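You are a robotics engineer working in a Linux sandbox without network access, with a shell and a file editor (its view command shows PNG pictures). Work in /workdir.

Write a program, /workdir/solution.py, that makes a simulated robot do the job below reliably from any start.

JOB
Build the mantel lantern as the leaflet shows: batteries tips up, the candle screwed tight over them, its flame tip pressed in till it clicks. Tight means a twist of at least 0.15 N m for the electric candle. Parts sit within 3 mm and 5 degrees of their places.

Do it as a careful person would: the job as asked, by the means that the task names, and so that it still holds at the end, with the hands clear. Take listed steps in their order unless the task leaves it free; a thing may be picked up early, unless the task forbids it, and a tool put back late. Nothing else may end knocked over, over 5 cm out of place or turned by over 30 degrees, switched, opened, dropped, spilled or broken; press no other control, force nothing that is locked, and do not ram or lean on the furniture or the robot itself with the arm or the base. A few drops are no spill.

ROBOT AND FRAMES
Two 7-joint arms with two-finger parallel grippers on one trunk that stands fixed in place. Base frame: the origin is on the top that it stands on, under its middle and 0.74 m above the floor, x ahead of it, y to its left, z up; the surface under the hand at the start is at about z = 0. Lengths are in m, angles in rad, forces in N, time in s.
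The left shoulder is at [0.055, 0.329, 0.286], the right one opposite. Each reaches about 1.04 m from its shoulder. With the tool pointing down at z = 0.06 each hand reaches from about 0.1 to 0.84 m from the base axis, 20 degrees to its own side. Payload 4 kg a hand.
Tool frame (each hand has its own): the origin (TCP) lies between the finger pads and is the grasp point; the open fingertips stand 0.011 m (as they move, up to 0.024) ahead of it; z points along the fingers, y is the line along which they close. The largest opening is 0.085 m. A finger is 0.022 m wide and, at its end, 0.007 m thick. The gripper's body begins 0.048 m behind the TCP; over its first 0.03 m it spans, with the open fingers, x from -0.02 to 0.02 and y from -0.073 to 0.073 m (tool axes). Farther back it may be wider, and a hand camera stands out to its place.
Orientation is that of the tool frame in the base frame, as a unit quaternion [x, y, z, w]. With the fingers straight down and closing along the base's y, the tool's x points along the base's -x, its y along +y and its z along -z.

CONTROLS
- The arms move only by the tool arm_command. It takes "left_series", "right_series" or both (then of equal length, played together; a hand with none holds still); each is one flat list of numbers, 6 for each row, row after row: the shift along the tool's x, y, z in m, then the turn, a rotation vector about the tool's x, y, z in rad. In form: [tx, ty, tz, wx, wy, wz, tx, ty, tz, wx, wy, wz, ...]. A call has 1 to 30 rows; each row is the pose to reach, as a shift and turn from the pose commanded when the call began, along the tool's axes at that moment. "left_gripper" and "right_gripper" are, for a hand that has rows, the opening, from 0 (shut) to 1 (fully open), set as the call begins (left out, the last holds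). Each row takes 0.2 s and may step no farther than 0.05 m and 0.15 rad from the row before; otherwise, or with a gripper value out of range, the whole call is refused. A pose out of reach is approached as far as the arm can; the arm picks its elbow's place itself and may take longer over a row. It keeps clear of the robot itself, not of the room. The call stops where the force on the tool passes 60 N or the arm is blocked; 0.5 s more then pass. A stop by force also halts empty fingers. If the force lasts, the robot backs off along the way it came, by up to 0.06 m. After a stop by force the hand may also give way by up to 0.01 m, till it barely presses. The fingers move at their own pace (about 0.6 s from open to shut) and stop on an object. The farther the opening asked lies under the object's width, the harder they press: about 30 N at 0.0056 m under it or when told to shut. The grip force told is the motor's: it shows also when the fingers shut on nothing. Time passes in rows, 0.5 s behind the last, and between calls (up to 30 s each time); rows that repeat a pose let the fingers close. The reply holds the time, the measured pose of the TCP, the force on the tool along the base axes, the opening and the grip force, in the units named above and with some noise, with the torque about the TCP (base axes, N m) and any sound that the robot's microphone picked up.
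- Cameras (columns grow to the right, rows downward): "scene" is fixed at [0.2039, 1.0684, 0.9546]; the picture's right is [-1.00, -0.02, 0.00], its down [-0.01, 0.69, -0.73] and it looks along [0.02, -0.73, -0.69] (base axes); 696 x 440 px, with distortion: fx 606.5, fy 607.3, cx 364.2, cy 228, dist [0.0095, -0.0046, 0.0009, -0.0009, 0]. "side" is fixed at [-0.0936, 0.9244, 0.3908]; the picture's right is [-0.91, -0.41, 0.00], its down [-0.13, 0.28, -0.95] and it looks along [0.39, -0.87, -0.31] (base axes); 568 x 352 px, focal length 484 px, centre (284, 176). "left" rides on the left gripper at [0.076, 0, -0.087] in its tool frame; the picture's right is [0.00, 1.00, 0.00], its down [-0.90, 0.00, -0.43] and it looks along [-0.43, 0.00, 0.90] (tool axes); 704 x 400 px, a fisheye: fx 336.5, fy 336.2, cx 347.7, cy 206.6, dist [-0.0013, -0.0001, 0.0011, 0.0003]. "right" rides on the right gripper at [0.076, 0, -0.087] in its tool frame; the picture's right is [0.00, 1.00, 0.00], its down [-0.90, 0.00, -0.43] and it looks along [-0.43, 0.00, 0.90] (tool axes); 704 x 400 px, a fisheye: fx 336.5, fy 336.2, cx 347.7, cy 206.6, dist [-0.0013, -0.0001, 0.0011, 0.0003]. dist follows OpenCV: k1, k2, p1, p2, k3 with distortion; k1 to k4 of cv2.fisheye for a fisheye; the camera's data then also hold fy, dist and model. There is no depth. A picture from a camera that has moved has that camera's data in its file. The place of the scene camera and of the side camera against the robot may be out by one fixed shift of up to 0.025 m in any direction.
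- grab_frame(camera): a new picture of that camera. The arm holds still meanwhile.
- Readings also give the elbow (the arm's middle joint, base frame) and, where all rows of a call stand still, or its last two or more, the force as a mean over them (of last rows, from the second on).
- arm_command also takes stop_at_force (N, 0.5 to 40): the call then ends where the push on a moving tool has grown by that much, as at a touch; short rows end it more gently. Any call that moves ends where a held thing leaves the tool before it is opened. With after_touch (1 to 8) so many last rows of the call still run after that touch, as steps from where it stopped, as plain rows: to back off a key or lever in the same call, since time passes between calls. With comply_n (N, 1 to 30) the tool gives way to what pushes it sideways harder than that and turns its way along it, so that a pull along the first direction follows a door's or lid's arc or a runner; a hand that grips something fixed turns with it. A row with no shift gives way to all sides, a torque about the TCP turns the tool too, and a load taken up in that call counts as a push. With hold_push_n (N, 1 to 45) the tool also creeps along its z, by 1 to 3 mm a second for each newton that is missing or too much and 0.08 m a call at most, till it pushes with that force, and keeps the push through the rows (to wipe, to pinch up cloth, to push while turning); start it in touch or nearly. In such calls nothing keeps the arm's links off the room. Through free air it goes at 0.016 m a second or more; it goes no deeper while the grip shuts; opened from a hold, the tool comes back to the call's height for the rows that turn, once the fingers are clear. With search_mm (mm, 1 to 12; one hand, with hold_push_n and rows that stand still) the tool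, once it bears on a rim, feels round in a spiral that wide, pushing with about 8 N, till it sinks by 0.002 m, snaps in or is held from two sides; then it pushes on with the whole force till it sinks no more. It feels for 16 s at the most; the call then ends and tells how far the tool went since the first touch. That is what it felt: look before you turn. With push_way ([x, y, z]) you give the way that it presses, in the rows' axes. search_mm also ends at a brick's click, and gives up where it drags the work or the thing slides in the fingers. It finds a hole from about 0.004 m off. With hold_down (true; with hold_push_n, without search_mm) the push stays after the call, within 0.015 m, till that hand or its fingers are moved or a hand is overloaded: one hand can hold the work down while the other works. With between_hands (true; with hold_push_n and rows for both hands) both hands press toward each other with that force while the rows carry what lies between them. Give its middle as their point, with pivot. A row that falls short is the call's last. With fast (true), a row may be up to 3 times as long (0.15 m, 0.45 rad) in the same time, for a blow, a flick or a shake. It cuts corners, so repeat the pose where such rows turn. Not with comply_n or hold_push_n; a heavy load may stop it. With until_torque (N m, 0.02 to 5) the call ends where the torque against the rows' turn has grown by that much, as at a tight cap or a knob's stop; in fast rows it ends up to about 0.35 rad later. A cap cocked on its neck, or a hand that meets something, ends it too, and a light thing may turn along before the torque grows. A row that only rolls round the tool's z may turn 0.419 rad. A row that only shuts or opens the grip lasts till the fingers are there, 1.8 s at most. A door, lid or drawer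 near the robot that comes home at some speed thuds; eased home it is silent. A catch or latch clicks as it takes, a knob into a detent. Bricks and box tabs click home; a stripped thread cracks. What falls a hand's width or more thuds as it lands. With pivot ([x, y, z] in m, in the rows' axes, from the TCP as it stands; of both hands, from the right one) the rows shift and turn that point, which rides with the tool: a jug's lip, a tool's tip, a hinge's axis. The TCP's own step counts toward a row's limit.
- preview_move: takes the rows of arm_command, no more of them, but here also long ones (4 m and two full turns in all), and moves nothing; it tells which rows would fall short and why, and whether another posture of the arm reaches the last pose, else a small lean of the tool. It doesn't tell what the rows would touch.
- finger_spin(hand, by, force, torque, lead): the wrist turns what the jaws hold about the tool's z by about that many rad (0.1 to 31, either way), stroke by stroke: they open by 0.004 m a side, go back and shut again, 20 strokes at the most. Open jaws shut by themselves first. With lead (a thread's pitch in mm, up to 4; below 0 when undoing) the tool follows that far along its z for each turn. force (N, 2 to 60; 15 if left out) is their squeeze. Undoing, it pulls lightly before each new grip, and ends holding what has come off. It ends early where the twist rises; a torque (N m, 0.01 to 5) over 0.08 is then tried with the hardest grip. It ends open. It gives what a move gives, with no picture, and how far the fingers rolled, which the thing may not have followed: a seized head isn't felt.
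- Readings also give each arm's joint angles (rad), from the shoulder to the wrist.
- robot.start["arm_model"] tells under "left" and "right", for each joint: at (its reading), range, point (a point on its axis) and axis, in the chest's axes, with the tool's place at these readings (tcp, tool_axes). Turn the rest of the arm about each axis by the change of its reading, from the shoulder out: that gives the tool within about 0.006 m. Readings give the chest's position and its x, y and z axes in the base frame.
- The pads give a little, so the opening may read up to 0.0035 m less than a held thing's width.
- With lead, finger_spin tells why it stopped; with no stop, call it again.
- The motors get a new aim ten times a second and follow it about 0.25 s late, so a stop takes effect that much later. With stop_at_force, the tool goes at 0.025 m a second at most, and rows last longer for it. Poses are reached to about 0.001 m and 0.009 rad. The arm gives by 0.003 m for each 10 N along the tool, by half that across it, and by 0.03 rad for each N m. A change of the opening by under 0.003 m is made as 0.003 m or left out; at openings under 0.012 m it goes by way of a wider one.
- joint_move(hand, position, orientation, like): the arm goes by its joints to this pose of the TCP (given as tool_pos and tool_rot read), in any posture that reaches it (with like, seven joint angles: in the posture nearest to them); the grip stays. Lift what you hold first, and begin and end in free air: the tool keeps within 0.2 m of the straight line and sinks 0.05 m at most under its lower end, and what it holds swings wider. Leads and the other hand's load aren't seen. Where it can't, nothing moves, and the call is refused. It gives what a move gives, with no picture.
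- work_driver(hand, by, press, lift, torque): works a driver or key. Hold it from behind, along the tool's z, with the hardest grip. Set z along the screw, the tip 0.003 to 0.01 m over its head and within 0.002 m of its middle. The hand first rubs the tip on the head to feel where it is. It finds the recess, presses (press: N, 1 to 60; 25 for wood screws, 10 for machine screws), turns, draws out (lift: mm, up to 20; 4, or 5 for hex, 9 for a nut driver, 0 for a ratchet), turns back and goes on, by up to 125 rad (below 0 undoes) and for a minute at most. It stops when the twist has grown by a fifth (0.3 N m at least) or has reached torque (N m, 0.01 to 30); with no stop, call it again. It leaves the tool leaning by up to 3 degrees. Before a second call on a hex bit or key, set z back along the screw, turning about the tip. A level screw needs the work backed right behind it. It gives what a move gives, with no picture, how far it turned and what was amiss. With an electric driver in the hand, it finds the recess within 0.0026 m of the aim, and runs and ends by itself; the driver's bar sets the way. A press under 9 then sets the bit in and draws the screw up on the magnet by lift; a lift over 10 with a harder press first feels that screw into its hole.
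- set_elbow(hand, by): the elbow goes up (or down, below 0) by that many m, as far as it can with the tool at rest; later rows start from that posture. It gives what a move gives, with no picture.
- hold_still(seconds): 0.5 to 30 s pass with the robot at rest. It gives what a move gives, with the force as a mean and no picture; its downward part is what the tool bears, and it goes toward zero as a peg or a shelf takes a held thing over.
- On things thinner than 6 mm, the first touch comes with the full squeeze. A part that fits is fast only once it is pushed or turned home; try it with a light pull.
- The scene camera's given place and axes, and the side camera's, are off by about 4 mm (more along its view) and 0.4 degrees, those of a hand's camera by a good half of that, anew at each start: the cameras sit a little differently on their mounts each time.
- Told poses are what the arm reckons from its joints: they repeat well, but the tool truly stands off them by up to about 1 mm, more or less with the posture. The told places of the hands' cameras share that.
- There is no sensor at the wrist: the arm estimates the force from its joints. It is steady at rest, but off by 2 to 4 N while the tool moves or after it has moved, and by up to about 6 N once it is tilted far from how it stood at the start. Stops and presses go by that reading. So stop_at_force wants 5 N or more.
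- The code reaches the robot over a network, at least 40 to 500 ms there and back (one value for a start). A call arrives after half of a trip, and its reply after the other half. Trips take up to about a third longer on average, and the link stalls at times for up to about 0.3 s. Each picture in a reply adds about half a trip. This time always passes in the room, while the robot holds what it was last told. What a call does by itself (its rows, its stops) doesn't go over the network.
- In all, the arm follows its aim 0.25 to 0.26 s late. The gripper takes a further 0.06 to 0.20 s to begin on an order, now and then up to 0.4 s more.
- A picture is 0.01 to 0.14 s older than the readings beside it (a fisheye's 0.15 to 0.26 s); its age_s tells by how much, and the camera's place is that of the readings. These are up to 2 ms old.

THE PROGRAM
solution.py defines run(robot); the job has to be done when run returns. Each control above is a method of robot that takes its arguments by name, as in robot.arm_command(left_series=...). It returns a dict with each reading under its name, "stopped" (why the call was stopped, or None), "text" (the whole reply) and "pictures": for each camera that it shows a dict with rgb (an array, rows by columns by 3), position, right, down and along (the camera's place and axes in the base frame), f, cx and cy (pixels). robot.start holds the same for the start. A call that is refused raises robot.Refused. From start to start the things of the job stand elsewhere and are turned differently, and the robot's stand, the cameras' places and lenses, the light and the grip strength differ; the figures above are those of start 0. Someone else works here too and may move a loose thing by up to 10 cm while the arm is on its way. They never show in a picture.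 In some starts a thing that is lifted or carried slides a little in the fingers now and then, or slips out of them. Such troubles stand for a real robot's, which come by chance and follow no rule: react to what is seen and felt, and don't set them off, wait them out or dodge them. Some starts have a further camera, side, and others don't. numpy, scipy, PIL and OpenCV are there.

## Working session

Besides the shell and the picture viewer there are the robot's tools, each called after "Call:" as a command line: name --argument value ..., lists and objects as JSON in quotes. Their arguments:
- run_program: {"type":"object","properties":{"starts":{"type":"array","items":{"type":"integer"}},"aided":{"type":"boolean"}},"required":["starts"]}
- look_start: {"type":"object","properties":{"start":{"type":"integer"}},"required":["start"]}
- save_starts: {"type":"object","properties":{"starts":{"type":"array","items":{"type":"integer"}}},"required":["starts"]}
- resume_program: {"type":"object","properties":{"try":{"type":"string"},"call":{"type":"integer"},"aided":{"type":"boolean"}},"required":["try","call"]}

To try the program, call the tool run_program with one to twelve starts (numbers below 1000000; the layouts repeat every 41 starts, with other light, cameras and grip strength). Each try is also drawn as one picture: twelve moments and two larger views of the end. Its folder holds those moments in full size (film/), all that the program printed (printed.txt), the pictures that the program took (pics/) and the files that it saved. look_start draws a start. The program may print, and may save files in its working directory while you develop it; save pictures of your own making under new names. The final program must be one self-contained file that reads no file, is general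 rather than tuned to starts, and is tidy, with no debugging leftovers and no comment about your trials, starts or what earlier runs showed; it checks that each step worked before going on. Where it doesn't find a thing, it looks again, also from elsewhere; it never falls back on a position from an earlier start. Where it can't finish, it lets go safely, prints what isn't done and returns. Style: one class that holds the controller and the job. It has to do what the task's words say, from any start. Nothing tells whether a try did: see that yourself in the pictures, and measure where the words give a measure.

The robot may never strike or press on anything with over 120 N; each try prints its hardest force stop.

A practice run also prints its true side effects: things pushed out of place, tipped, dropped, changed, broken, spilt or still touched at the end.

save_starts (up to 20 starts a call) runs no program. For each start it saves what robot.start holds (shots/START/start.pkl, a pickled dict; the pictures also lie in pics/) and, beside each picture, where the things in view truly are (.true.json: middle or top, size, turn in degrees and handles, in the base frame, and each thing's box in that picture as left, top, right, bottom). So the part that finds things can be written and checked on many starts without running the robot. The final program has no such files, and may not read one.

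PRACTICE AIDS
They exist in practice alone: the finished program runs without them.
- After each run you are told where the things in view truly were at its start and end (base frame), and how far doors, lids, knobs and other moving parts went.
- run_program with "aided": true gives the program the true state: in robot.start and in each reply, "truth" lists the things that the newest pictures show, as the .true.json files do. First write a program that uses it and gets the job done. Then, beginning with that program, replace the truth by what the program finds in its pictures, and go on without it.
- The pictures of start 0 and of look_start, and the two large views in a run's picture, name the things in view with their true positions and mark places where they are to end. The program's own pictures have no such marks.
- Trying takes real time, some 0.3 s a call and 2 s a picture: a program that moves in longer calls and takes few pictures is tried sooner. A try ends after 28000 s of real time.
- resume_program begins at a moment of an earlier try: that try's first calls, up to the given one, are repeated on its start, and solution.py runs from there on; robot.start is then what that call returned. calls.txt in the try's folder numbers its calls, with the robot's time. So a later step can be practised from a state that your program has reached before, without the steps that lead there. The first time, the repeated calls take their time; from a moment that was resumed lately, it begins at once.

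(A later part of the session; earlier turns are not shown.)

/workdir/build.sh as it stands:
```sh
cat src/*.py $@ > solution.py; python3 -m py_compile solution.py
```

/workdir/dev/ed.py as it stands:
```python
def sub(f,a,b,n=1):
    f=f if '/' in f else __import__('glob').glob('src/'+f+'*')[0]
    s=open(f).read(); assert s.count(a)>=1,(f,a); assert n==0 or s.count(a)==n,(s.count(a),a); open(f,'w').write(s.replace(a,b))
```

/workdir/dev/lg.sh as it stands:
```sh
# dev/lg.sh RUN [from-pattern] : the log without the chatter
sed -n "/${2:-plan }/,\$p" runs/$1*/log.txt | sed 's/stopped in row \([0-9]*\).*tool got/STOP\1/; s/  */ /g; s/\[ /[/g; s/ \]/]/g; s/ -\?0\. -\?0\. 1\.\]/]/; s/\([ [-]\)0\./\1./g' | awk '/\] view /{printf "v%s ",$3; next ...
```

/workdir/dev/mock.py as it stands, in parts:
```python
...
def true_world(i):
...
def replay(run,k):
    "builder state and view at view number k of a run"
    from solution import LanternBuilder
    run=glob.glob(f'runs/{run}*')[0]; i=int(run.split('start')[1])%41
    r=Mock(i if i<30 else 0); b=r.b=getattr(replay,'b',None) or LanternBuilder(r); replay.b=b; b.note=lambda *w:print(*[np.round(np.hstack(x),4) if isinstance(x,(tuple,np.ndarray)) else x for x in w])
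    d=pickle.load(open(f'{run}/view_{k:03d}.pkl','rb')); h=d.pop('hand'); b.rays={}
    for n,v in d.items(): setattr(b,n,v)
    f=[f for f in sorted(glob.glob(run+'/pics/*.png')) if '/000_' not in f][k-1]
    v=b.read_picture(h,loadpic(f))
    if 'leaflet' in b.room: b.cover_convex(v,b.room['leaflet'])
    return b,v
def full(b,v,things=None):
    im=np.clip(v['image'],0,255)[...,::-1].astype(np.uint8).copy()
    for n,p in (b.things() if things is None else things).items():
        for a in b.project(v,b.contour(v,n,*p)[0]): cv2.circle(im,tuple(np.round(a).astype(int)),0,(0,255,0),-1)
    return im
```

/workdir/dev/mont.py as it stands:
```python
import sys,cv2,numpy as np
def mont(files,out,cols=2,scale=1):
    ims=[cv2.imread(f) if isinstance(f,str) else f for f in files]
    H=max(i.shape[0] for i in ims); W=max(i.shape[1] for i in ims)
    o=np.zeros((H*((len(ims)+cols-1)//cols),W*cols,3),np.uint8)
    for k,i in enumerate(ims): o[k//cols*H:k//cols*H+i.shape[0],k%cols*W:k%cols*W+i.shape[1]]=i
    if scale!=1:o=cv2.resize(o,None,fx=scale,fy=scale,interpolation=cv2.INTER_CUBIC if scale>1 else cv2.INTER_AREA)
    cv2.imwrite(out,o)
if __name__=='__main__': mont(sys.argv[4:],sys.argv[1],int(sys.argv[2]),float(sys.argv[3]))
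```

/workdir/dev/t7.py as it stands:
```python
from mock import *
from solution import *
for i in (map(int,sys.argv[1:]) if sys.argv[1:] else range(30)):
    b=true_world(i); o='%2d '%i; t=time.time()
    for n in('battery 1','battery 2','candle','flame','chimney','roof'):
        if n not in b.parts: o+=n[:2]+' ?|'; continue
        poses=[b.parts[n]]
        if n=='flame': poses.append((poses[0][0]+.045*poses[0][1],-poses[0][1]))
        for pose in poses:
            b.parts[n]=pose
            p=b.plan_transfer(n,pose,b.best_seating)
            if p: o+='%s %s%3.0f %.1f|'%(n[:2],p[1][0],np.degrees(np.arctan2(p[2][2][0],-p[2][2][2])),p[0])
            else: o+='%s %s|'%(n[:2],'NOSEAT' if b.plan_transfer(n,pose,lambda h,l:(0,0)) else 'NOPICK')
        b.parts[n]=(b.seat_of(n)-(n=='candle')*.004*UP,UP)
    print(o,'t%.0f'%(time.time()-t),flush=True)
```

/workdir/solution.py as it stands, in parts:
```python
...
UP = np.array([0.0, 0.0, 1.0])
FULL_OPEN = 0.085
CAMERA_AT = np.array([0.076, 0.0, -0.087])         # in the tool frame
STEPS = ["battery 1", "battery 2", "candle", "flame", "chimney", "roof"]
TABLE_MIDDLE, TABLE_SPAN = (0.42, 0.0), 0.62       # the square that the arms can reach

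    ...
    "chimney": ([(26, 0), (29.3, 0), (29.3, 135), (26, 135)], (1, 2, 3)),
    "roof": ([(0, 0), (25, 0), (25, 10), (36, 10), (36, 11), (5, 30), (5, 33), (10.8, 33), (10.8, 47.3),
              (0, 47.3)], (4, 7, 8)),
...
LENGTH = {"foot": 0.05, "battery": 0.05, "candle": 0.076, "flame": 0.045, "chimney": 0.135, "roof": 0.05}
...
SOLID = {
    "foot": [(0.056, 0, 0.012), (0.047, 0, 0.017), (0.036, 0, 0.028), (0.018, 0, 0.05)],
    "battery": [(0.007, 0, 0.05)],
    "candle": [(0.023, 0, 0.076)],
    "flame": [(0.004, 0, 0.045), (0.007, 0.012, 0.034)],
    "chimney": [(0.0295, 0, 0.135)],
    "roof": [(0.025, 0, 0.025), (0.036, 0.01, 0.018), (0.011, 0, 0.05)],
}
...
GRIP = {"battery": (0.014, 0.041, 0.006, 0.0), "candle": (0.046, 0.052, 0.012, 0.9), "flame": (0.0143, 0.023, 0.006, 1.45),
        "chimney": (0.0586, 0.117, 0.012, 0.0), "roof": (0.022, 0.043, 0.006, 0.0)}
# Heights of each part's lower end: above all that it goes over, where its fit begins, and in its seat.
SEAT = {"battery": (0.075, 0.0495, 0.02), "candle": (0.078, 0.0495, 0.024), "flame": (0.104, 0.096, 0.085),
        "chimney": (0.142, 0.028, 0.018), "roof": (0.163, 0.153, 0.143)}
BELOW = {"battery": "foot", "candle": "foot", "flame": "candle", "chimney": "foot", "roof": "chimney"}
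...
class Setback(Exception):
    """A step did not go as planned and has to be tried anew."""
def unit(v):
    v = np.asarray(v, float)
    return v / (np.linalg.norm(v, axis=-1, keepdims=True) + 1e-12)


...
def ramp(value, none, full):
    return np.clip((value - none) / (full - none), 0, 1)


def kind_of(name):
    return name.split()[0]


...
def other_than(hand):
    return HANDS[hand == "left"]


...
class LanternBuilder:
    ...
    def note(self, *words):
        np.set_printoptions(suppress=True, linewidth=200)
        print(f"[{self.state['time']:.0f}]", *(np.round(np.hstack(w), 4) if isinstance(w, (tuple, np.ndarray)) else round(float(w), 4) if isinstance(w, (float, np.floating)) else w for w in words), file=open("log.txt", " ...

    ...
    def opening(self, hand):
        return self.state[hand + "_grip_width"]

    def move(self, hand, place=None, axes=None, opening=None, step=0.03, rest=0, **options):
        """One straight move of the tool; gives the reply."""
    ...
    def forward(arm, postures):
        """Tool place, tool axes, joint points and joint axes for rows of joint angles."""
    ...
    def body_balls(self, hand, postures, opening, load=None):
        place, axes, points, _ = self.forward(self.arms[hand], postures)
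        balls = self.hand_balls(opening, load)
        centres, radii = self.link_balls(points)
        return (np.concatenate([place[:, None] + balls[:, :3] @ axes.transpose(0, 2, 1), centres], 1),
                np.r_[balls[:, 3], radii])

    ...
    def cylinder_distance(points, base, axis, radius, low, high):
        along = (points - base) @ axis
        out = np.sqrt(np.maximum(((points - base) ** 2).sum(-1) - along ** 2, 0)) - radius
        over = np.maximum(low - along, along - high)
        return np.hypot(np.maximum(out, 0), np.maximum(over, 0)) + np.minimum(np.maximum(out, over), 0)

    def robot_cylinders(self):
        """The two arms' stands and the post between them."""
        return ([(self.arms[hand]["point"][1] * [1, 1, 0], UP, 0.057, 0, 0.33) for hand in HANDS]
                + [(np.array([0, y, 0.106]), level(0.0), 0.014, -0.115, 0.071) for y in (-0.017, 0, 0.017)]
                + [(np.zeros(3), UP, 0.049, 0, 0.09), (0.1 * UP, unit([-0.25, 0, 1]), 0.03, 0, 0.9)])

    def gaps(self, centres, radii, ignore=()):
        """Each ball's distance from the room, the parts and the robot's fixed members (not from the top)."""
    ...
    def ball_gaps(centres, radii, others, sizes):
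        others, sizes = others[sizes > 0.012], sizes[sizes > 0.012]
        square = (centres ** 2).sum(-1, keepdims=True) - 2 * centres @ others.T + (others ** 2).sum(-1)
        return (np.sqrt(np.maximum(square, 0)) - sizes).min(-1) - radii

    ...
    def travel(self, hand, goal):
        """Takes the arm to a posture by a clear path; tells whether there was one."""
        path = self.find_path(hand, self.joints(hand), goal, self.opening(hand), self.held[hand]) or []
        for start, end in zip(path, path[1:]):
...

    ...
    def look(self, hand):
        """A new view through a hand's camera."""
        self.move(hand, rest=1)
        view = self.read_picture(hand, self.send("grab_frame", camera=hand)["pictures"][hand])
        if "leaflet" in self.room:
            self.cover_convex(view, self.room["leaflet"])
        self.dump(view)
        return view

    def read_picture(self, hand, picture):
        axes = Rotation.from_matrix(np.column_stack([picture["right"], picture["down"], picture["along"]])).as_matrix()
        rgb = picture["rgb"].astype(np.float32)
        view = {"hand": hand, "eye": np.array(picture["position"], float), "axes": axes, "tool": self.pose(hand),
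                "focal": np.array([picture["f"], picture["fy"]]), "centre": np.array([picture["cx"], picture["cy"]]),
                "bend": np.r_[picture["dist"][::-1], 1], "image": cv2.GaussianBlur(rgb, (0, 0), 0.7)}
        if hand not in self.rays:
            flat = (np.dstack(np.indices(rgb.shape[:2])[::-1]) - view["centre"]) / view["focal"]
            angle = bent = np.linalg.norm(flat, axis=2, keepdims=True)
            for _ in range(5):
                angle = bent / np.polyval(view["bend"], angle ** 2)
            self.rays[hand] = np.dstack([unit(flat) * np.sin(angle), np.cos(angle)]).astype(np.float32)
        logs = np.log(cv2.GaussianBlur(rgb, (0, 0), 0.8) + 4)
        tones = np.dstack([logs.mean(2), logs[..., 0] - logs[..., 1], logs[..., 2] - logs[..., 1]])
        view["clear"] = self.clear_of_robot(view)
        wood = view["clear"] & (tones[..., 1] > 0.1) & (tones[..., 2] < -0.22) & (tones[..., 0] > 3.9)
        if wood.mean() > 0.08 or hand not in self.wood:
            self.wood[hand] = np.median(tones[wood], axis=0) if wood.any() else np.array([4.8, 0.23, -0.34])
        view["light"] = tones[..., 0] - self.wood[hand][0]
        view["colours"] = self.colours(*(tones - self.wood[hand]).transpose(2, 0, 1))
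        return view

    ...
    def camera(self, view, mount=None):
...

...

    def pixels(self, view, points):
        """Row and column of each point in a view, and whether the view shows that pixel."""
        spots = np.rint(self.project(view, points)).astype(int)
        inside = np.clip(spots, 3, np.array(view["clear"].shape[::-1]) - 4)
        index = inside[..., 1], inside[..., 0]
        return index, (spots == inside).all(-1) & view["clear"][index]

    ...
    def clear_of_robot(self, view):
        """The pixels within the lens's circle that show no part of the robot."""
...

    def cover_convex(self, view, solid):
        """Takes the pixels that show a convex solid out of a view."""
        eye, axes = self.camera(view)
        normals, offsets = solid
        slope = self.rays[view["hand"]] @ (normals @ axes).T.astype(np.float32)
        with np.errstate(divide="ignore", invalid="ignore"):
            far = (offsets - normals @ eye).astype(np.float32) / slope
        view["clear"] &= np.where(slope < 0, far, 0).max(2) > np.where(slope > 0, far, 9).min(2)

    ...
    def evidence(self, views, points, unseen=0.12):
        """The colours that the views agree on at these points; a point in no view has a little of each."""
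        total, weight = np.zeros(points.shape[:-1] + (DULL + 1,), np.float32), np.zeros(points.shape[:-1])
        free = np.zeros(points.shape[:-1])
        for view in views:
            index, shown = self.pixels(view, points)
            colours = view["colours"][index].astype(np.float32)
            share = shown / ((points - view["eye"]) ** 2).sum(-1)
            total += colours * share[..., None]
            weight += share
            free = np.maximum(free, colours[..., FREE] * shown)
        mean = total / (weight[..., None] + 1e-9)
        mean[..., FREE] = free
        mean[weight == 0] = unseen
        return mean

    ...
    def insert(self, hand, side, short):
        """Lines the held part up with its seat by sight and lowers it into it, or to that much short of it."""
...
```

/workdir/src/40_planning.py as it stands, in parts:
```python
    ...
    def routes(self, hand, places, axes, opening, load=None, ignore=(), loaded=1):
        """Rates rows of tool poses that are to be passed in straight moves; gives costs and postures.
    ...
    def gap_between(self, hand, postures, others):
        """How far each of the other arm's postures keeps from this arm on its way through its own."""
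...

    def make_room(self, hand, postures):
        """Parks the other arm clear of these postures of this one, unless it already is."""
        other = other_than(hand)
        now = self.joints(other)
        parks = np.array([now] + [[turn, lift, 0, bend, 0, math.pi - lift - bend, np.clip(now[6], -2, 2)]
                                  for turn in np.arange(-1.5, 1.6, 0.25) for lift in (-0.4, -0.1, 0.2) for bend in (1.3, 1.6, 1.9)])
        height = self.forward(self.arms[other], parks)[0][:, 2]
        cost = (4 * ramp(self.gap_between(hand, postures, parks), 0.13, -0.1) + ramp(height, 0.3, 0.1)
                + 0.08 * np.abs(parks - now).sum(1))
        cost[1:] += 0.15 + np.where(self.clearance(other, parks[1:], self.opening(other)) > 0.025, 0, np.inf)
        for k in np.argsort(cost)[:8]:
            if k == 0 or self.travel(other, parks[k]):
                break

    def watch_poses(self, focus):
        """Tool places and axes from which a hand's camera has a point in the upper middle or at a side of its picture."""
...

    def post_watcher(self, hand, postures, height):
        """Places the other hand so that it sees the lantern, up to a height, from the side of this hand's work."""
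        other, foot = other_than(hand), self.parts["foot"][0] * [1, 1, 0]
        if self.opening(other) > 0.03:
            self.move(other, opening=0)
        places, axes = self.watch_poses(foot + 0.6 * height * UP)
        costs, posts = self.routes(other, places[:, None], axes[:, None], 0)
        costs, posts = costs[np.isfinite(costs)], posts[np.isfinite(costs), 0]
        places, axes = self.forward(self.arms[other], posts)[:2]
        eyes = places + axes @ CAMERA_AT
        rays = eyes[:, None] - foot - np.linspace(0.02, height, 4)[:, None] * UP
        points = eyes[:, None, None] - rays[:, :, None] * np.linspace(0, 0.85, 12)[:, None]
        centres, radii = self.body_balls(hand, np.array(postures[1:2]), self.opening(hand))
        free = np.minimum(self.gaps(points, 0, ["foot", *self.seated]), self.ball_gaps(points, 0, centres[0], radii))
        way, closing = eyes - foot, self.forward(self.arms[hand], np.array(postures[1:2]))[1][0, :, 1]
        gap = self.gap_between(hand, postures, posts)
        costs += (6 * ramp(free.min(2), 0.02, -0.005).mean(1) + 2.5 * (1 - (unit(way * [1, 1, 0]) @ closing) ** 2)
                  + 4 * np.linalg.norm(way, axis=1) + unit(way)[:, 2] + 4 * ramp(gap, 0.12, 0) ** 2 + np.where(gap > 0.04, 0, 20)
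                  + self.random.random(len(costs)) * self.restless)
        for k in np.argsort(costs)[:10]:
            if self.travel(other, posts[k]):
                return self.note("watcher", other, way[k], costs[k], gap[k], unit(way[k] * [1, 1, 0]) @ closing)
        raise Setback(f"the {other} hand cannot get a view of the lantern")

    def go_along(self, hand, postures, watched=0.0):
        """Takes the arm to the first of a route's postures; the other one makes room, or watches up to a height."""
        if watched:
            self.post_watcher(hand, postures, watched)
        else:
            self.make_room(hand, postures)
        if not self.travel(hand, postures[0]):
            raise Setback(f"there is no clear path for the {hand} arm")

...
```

View /workdir/v/a.png

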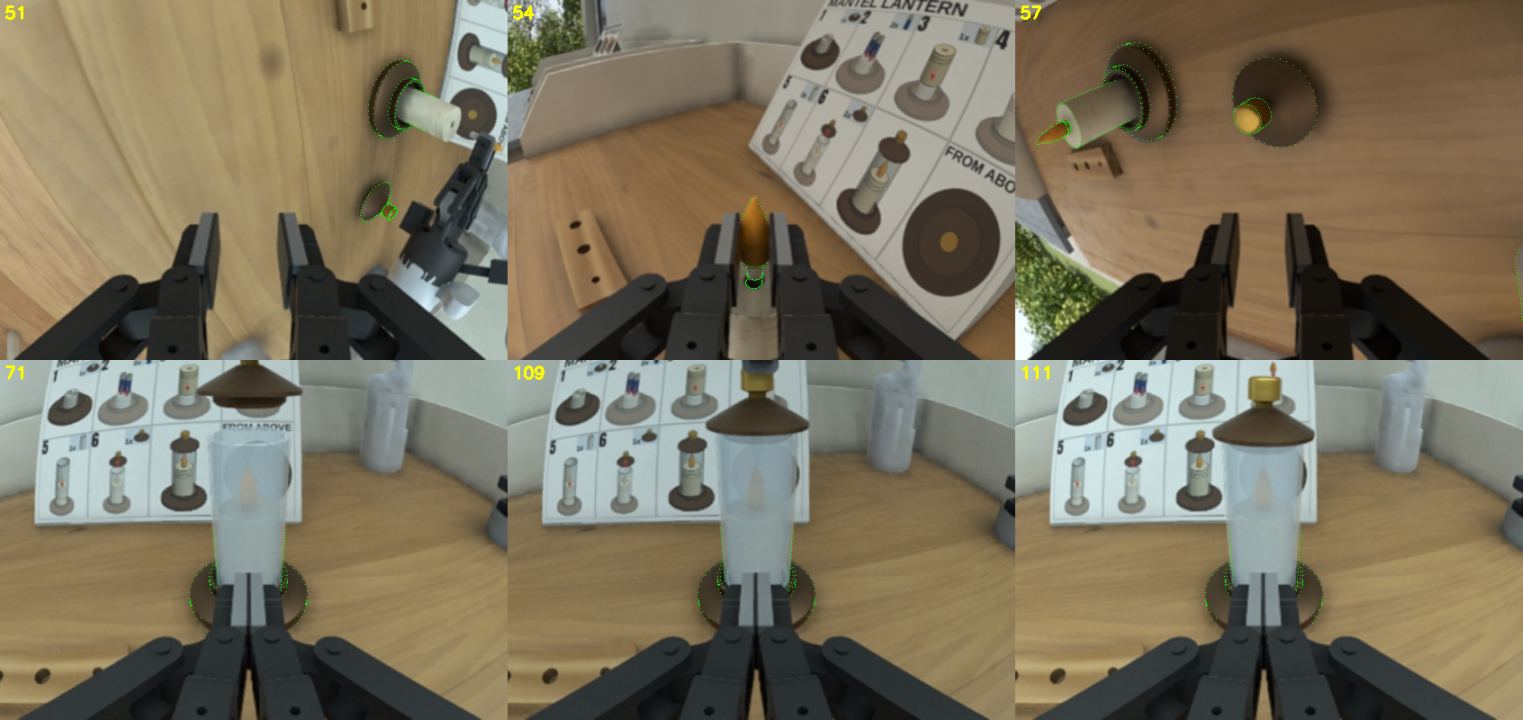

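```bash
cd /workdir
python3 - <<'E'
import sys; sys.path.insert(0,'dev')
from ed import sub
sub('00','(25, 0), (25, 10), (36, 10), (36, 11)','(25, 0), (25, 8), (36, 8), (36, 10.7)')
sub('00','(0.036, 0.01, 0.018)','(0.036, 0.008, 0.018)')
sub('00','"roof": (0.022, 0.043, 0.006, 0.0)','"roof": (0.022, 0.042, 0.011, 0.0)')
sub('00','''"flame": (0.104, 0.096, 0.085),
        "chimney": (0.142, 0.028, 0.018), "roof": (0.163, 0.153, 0.143)}''','''"flame": (0.104, 0.096, 0.0845),
        "chimney": (0.142, 0.028, 0.02), "roof": (0.165, 0.155, 0.147)}''')
sub('00','# in the tool frame\n','# in the tool frame\nCAMERA_AXES = Rotation.from_euler("YZ", [-0.446, math.pi / 2]).as_matrix()\n')
# two masks
sub('20','''        view["clear"] = self.clear_of_robot(view)
''','''        view["clear"] = view["plain"] = self.clear_of_robot(view)
''')
sub('20','''    def pixels(self, view, points):''','''    def pixels(self, view, points, mask="clear"):''')
sub('20','''(spots == inside).all(-1) & view["clear"][index]''','''(spots == inside).all(-1) & view[mask][index]''')
sub('20','''    def cover_convex(self, view, solid):
        """Takes the pixels that show a convex solid out of a view."""
        eye, axes = self.camera(view)
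        normals, offsets = solid
''','''    def cover_leaflet(self, view):
        """Takes the leaflet's drawings out of the pixels whose colours count."""
        eye, axes = self.camera(view)
        normals, offsets = self.room["leaflet"]
''')
sub('20','''view["clear"] &= np.where(slope < 0, far, 0).max(2) > np.where(slope > 0, far, 9).min(2)''','''view["plain"] = view["clear"] & (np.where(slope < 0, far, 0).max(2) > np.where(slope > 0, far, 9).min(2))''')
sub('20','self.cover_convex(view, self.room["leaflet"])','self.cover_leaflet(view)')
sub('50','self.cover_convex(view, self.room["leaflet"])','self.cover_leaflet(view)')
sub('dev/mock.py',"b.cover_convex(v,b.room['leaflet'])","b.cover_leaflet(v)")
sub('20','index, shown = self.pixels(view, points)','index, shown = self.pixels(view, points, "plain")')
sub('40','[turn, lift, 0, bend, 0, math.pi - lift - bend, np.clip(now[6], -2, 2)]','[turn, lift, 0, bend, 0, min(math.pi - lift - bend, 1.7), np.clip(now[6], -2, 2)]')
s=open('src/40_planning.py').read()
a=s.index('    def post_watcher'); b=s.index('    def go_along')
s=s[:a]+'''    def hindrance(self, places, axes, targets, hand, posture):
        """How badly a camera at each tool pose sees the points: cut off, hidden, or in front of the leaflet."""
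        eyes = places + axes @ CAMERA_AT
        rays = targets - eyes[:, None]
        local = unit(rays) @ axes @ CAMERA_AXES
        right, down = (unit(local[..., :2]) * np.arccos(local[..., 2:])).transpose(2, 0, 1)
        cut = (down < -0.52) | (np.hypot(right, down) > 0.97) | (down > 0.05 + 0.5 * ramp(np.abs(right), 0.15, 0.9))
        before, behind = (eyes[:, None, None] + rays[:, :, None] * np.linspace(*span, 12)[:, None] for span in ((0, 0.85), (1, 2.5)))
        centres, radii = self.body_balls(hand, posture[None], self.opening(hand))
        free = np.minimum(self.gaps(before, 0, ["foot", *self.seated]), self.ball_gaps(before, 0, centres[0], radii)).min(2)
        normals, offsets = self.room.get("leaflet", (UP[None], -1))
        return (cut + ramp(free, 0.02, -0.005) + 0.15 * ((behind @ normals.T - offsets).max(-1) < 0).any(2)).mean(1)

    def post_watcher(self, hand, postures, height):
        """Places the other hand so that it sees the lantern, up to a height, from the side of this hand's work."""
        other, foot = other_than(hand), self.parts["foot"][0] * [1, 1, 0]
        if self.opening(other) > 0.03:
            self.move(other, opening=0)
        places, axes = self.watch_poses(foot + 0.5 * height * UP)
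        costs, posts = self.routes(other, places[:, None], axes[:, None], 0)
        places, axes, costs, posts = (a[np.isfinite(costs)] for a in (places, axes, costs, posts[:, 0]))
        way, gap = places + axes @ CAMERA_AT - foot, self.gap_between(hand, postures, posts)
        closing = self.forward(self.arms[hand], postures[1:2])[1][0, :, 1]
        hindrance = self.hindrance(places, axes, foot + np.linspace(0, height, 5)[:, None] * UP, hand, postures[1])
        costs += (8 * hindrance + 2.5 * (1 - (unit(way * [1, 1, 0]) @ closing) ** 2) + 4 * np.linalg.norm(way, axis=1)
                  + unit(way)[:, 2] + 4 * ramp(gap, 0.12, 0) ** 2 + 20 * (gap < 0.04) + self.random.random(len(costs)) * self.restless)
        for k in np.argsort(costs)[:10]:
            if self.travel(other, posts[k]):
                return self.note("watcher", other, way[k], costs[k], gap[k], unit(way[k] * [1, 1, 0]) @ closing, hindrance[k])
        raise Setback(f"the {other} hand cannot get a view of the lantern")

'''+s[b:]
open('src/40_planning.py','w').write(s)
E
./build.sh; python3 -c "
from solution import *; print(CAMERA_AXES.T.round(3))"; sed -i 's/lambda h,l:(0,0)/lambda h,l:(0,)/' dev/t7.py; export OMP_NUM_THREADS=1; (python3 dev/t7.py $(seq 0 14) > /tmp/a.txt & python3 dev/t7.py $(seq 15 29) > /tmp/b.txt; wait); cat /tmp/a.txt /tmp/b.txt
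```

```text
[[ 0.     1.     0.   ]
 [-0.902  0.    -0.431]
 [-0.431  0.     0.902]]
 0 ba r  0 2.9|ba r  0 2.1|ca r 75 2.7|fl l 74 3.2|fl l 94 5.0|ch l  0 0.4|ro l  0 1.3| t9
 1 ba l 86 6.3|ba r 30 3.5|ca l 75 1.4|fl r 80 2.7|fl r 80 2.8|ch r  0 0.4|ro r  0 1.3| t10
 2 ba l 30 3.1|ba l-15 3.1|ca l 55 0.8|fl l 80 2.8|fl l 80 2.8|ch r  0 0.4|ro l  0 1.3| t10
 3 ba r  0 2.0|ba r  0 2.0|ca NOSEAT|fl l 80 2.8|fl l 80 2.8|ch r  0 0.4|ro l  0 1.3| t11
 4 ba r  0 2.0|ba r-15 3.1|ca l 55 0.8|fl r 80 2.8|fl r 80 2.8|ch r  0 0.4|ro l  0 1.3| t12
 5 ba l  0 2.0|ba r  0 2.0|ca NOSEAT|fl NOSEAT|fl l 80 2.8|ch l 15 0.8|ro r  0 1.3| t11
 6 ba r  0 2.1|ba l  0 2.0|ca l 45 0.9|fl r 86 4.2|fl r 74 3.3|ch l  0 0.4|ro l  0 1.3| t12
 7 ba l  0 2.0|ba r  0 2.8|ca r 55 1.0|fl r 74 3.1|fl r 74 2.9|ch r-15 0.7|ro l  0 1.4| t11
 8 ba r  0 2.0|ba r  0 2.0|ca l 55 0.9|fl NOPICK|fl NOPICK|ch l  0 0.4|ro r  0 1.3| t11
 9 ba r  0 2.5|ba r  0 2.0|ca l 55 1.2|fl NOSEAT|fl l 80 2.8|ch l  0 0.7|ro r  0 1.3| t11
10 ba r  0 2.2|ba r  0 2.3|ca r 55 0.9|fl l 80 2.9|fl r 74 2.8|ch l  0 0.4|ro r  0 1.5| t11
11 ba l  0 2.0|ba r 15 3.0|ca NOSEAT|fl l 80 2.8|fl l 80 2.8|ch r  0 0.4|ro l  0 1.3| t11
12 ba l  0 2.0|ba r  0 2.1|ca r 55 1.3|fl l 86 4.6|fl l 94 5.5|ch l 15 0.8|ro l  0 1.3| t11
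13 ba l  0 2.2|ba l  0 2.0|ca l 55 2.5|fl r 74 3.2|fl l 80 3.1|ch r 45 2.2|ro l  0 1.3| t11
14 ba r  0 2.0|ba l  0 2.0|ca l 55 1.3|fl l 86 3.3|fl l 74 3.8|ch r  0 0.4|ro l  0 1.3| t11
15 ba r  0 2.0|ba r  0 2.0|ca r 55 0.9|fl r 86 2.8|fl l 80 2.8|ch r 15 0.8|ro r  0 1.3| t12
16 ba l  0 2.1|ba r  0 2.0|ca l 55 0.8|fl NOSEAT|fl l 80 2.8|ch r 15 0.8|ro r  0 1.3| t12
17 ba l  0 2.8|ba r  0 2.1|ca l 75 1.6|fl NOPICK|fl NOPICK|ch r  0 0.4|ro r  0 1.3| t12
18 ba r  0 2.1|ba l  0 2.1|ca r 55 0.9|fl l 80 2.9|fl l 86 3.3|ch r  0 0.4|ro l  0 1.3| t12
19 ba r  0 2.5|ba l  0 2.1|ca r 55 0.8|fl l 80 2.8|fl l 80 2.8|ch r  0 0.5|ro r  0 1.3| t11
20 ba l  0 2.0|ba l  0 2.1|ca l 85 2.7|fl r 80 2.8|fl r 74 2.9|ch r-15 0.8|ro l  0 1.4| t10
21 ba l  0 2.0|ba r  0 2.2|ca l 85 4.0|fl r 86 2.9|fl r 86 2.9|ch r  0 0.4|ro r  0 1.3| t11
22 ba r  0 2.5|ba l  0 2.2|ca l 75 2.0|fl r 80 3.0|fl r 86 3.4|ch l 15 0.9|ro l  0 1.4| t11
23 ba l  0 2.1|ba l  0 2.1|ca l 55 0.8|fl l 80 2.8|fl l 80 2.9|ch l  0 0.4|ro l  0 1.3| t12
24 ba l  0 2.1|ba r  0 2.0|ca l 75 1.5|fl NOPICK|fl NOPICK|ch r  0 0.4|ro r  0 1.3| t10
25 ba l  0 2.1|ba r  0 2.0|ca l 55 1.0|fl r 80 2.8|fl r 80 2.8|ch r 15 0.8|ro l  0 1.3| t12
26 ba l  0 2.0|ba r  0 2.0|ca l 55 0.9|fl NOSEAT|fl l 74 3.3|ch r  0 0.5|ro r  0 1.3| t11
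27 ba r  0 2.1|ba r  0 2.1|ca l 55 0.8|fl l 80 2.8|fl l 80 2.7|ch r 30 1.3|ro r  0 1.3| t11
28 ba l 30 3.2|ba l  0 2.3|ca r 65 1.7|fl l 80 2.8|fl l 86 3.0|ch l 15 0.9|ro l 15 1.8| t10
29 ba l  0 2.0|ba l  0 2.0|ca l 85 2.9|fl l 94 4.1|fl l 74 2.9|ch l  0 0.3|ro r  0 1.3| t11
```

```bash
cd /workdir && cat > dev/top.py <<'E'
from mock import *
from solution import *
from mont import mont
def top(b,label='',S=420,c=(.4,0),span=.62):
    im=np.full((S,S,3),255,np.uint8); k=S/2/span
    px=lambda p:(int(S/2-(p[1]-c[1])*k),int(S/2-(p[0]-c[0])*k))
    g=np.dstack(np.meshgrid(c[0]-(np.arange(S)-S/2)/k,c[1]-(np.arange(S)-S/2)/k,indexing='ij')); g=np.dstack([g,np.full((S,S),.005)])
    for n,(N,o) in b.room.items(): im[(g@N.T-o).max(-1)<0]=(120,170,210) if n=='block' else (200,200,200)
    for cy in b.robot_cylinders(): im[b.cylinder_distance(g+[0,0,.03],*cy)<0]=(90,90,90)
    for n,(p,a) in b.parts.items():
        for s in SOLID[kind_of(n)]:
            im[b.cylinder_distance(g*[1,1,0]+[0,0,p[2]+(a[2]>.7)*(s[1]+.001)],p,a,*s)<0]={'fo':(40,70,110),'ba':(200,0,0),'ca':(120,220,220),'fl':(0,140,255),'ch':(230,200,160),'ro':(60,120,60)}[n[:2]]
        if abs(a[2])<.7: cv2.circle(im,px(p+a*LENGTH[kind_of(n)]),2,(0,0,255),-1)
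    cv2.putText(im,label,(5,20),0,.6,(0,0,0),2); return im
if __name__=='__main__':
    mont([top(true_world(int(i)),i) for i in sys.argv[1:]],'v/a.png',4 if len(sys.argv)>7 else 3,1)
E
python3 dev/top.py 3 5 11 9 8 17 24 16
```

```text
(no output)
```

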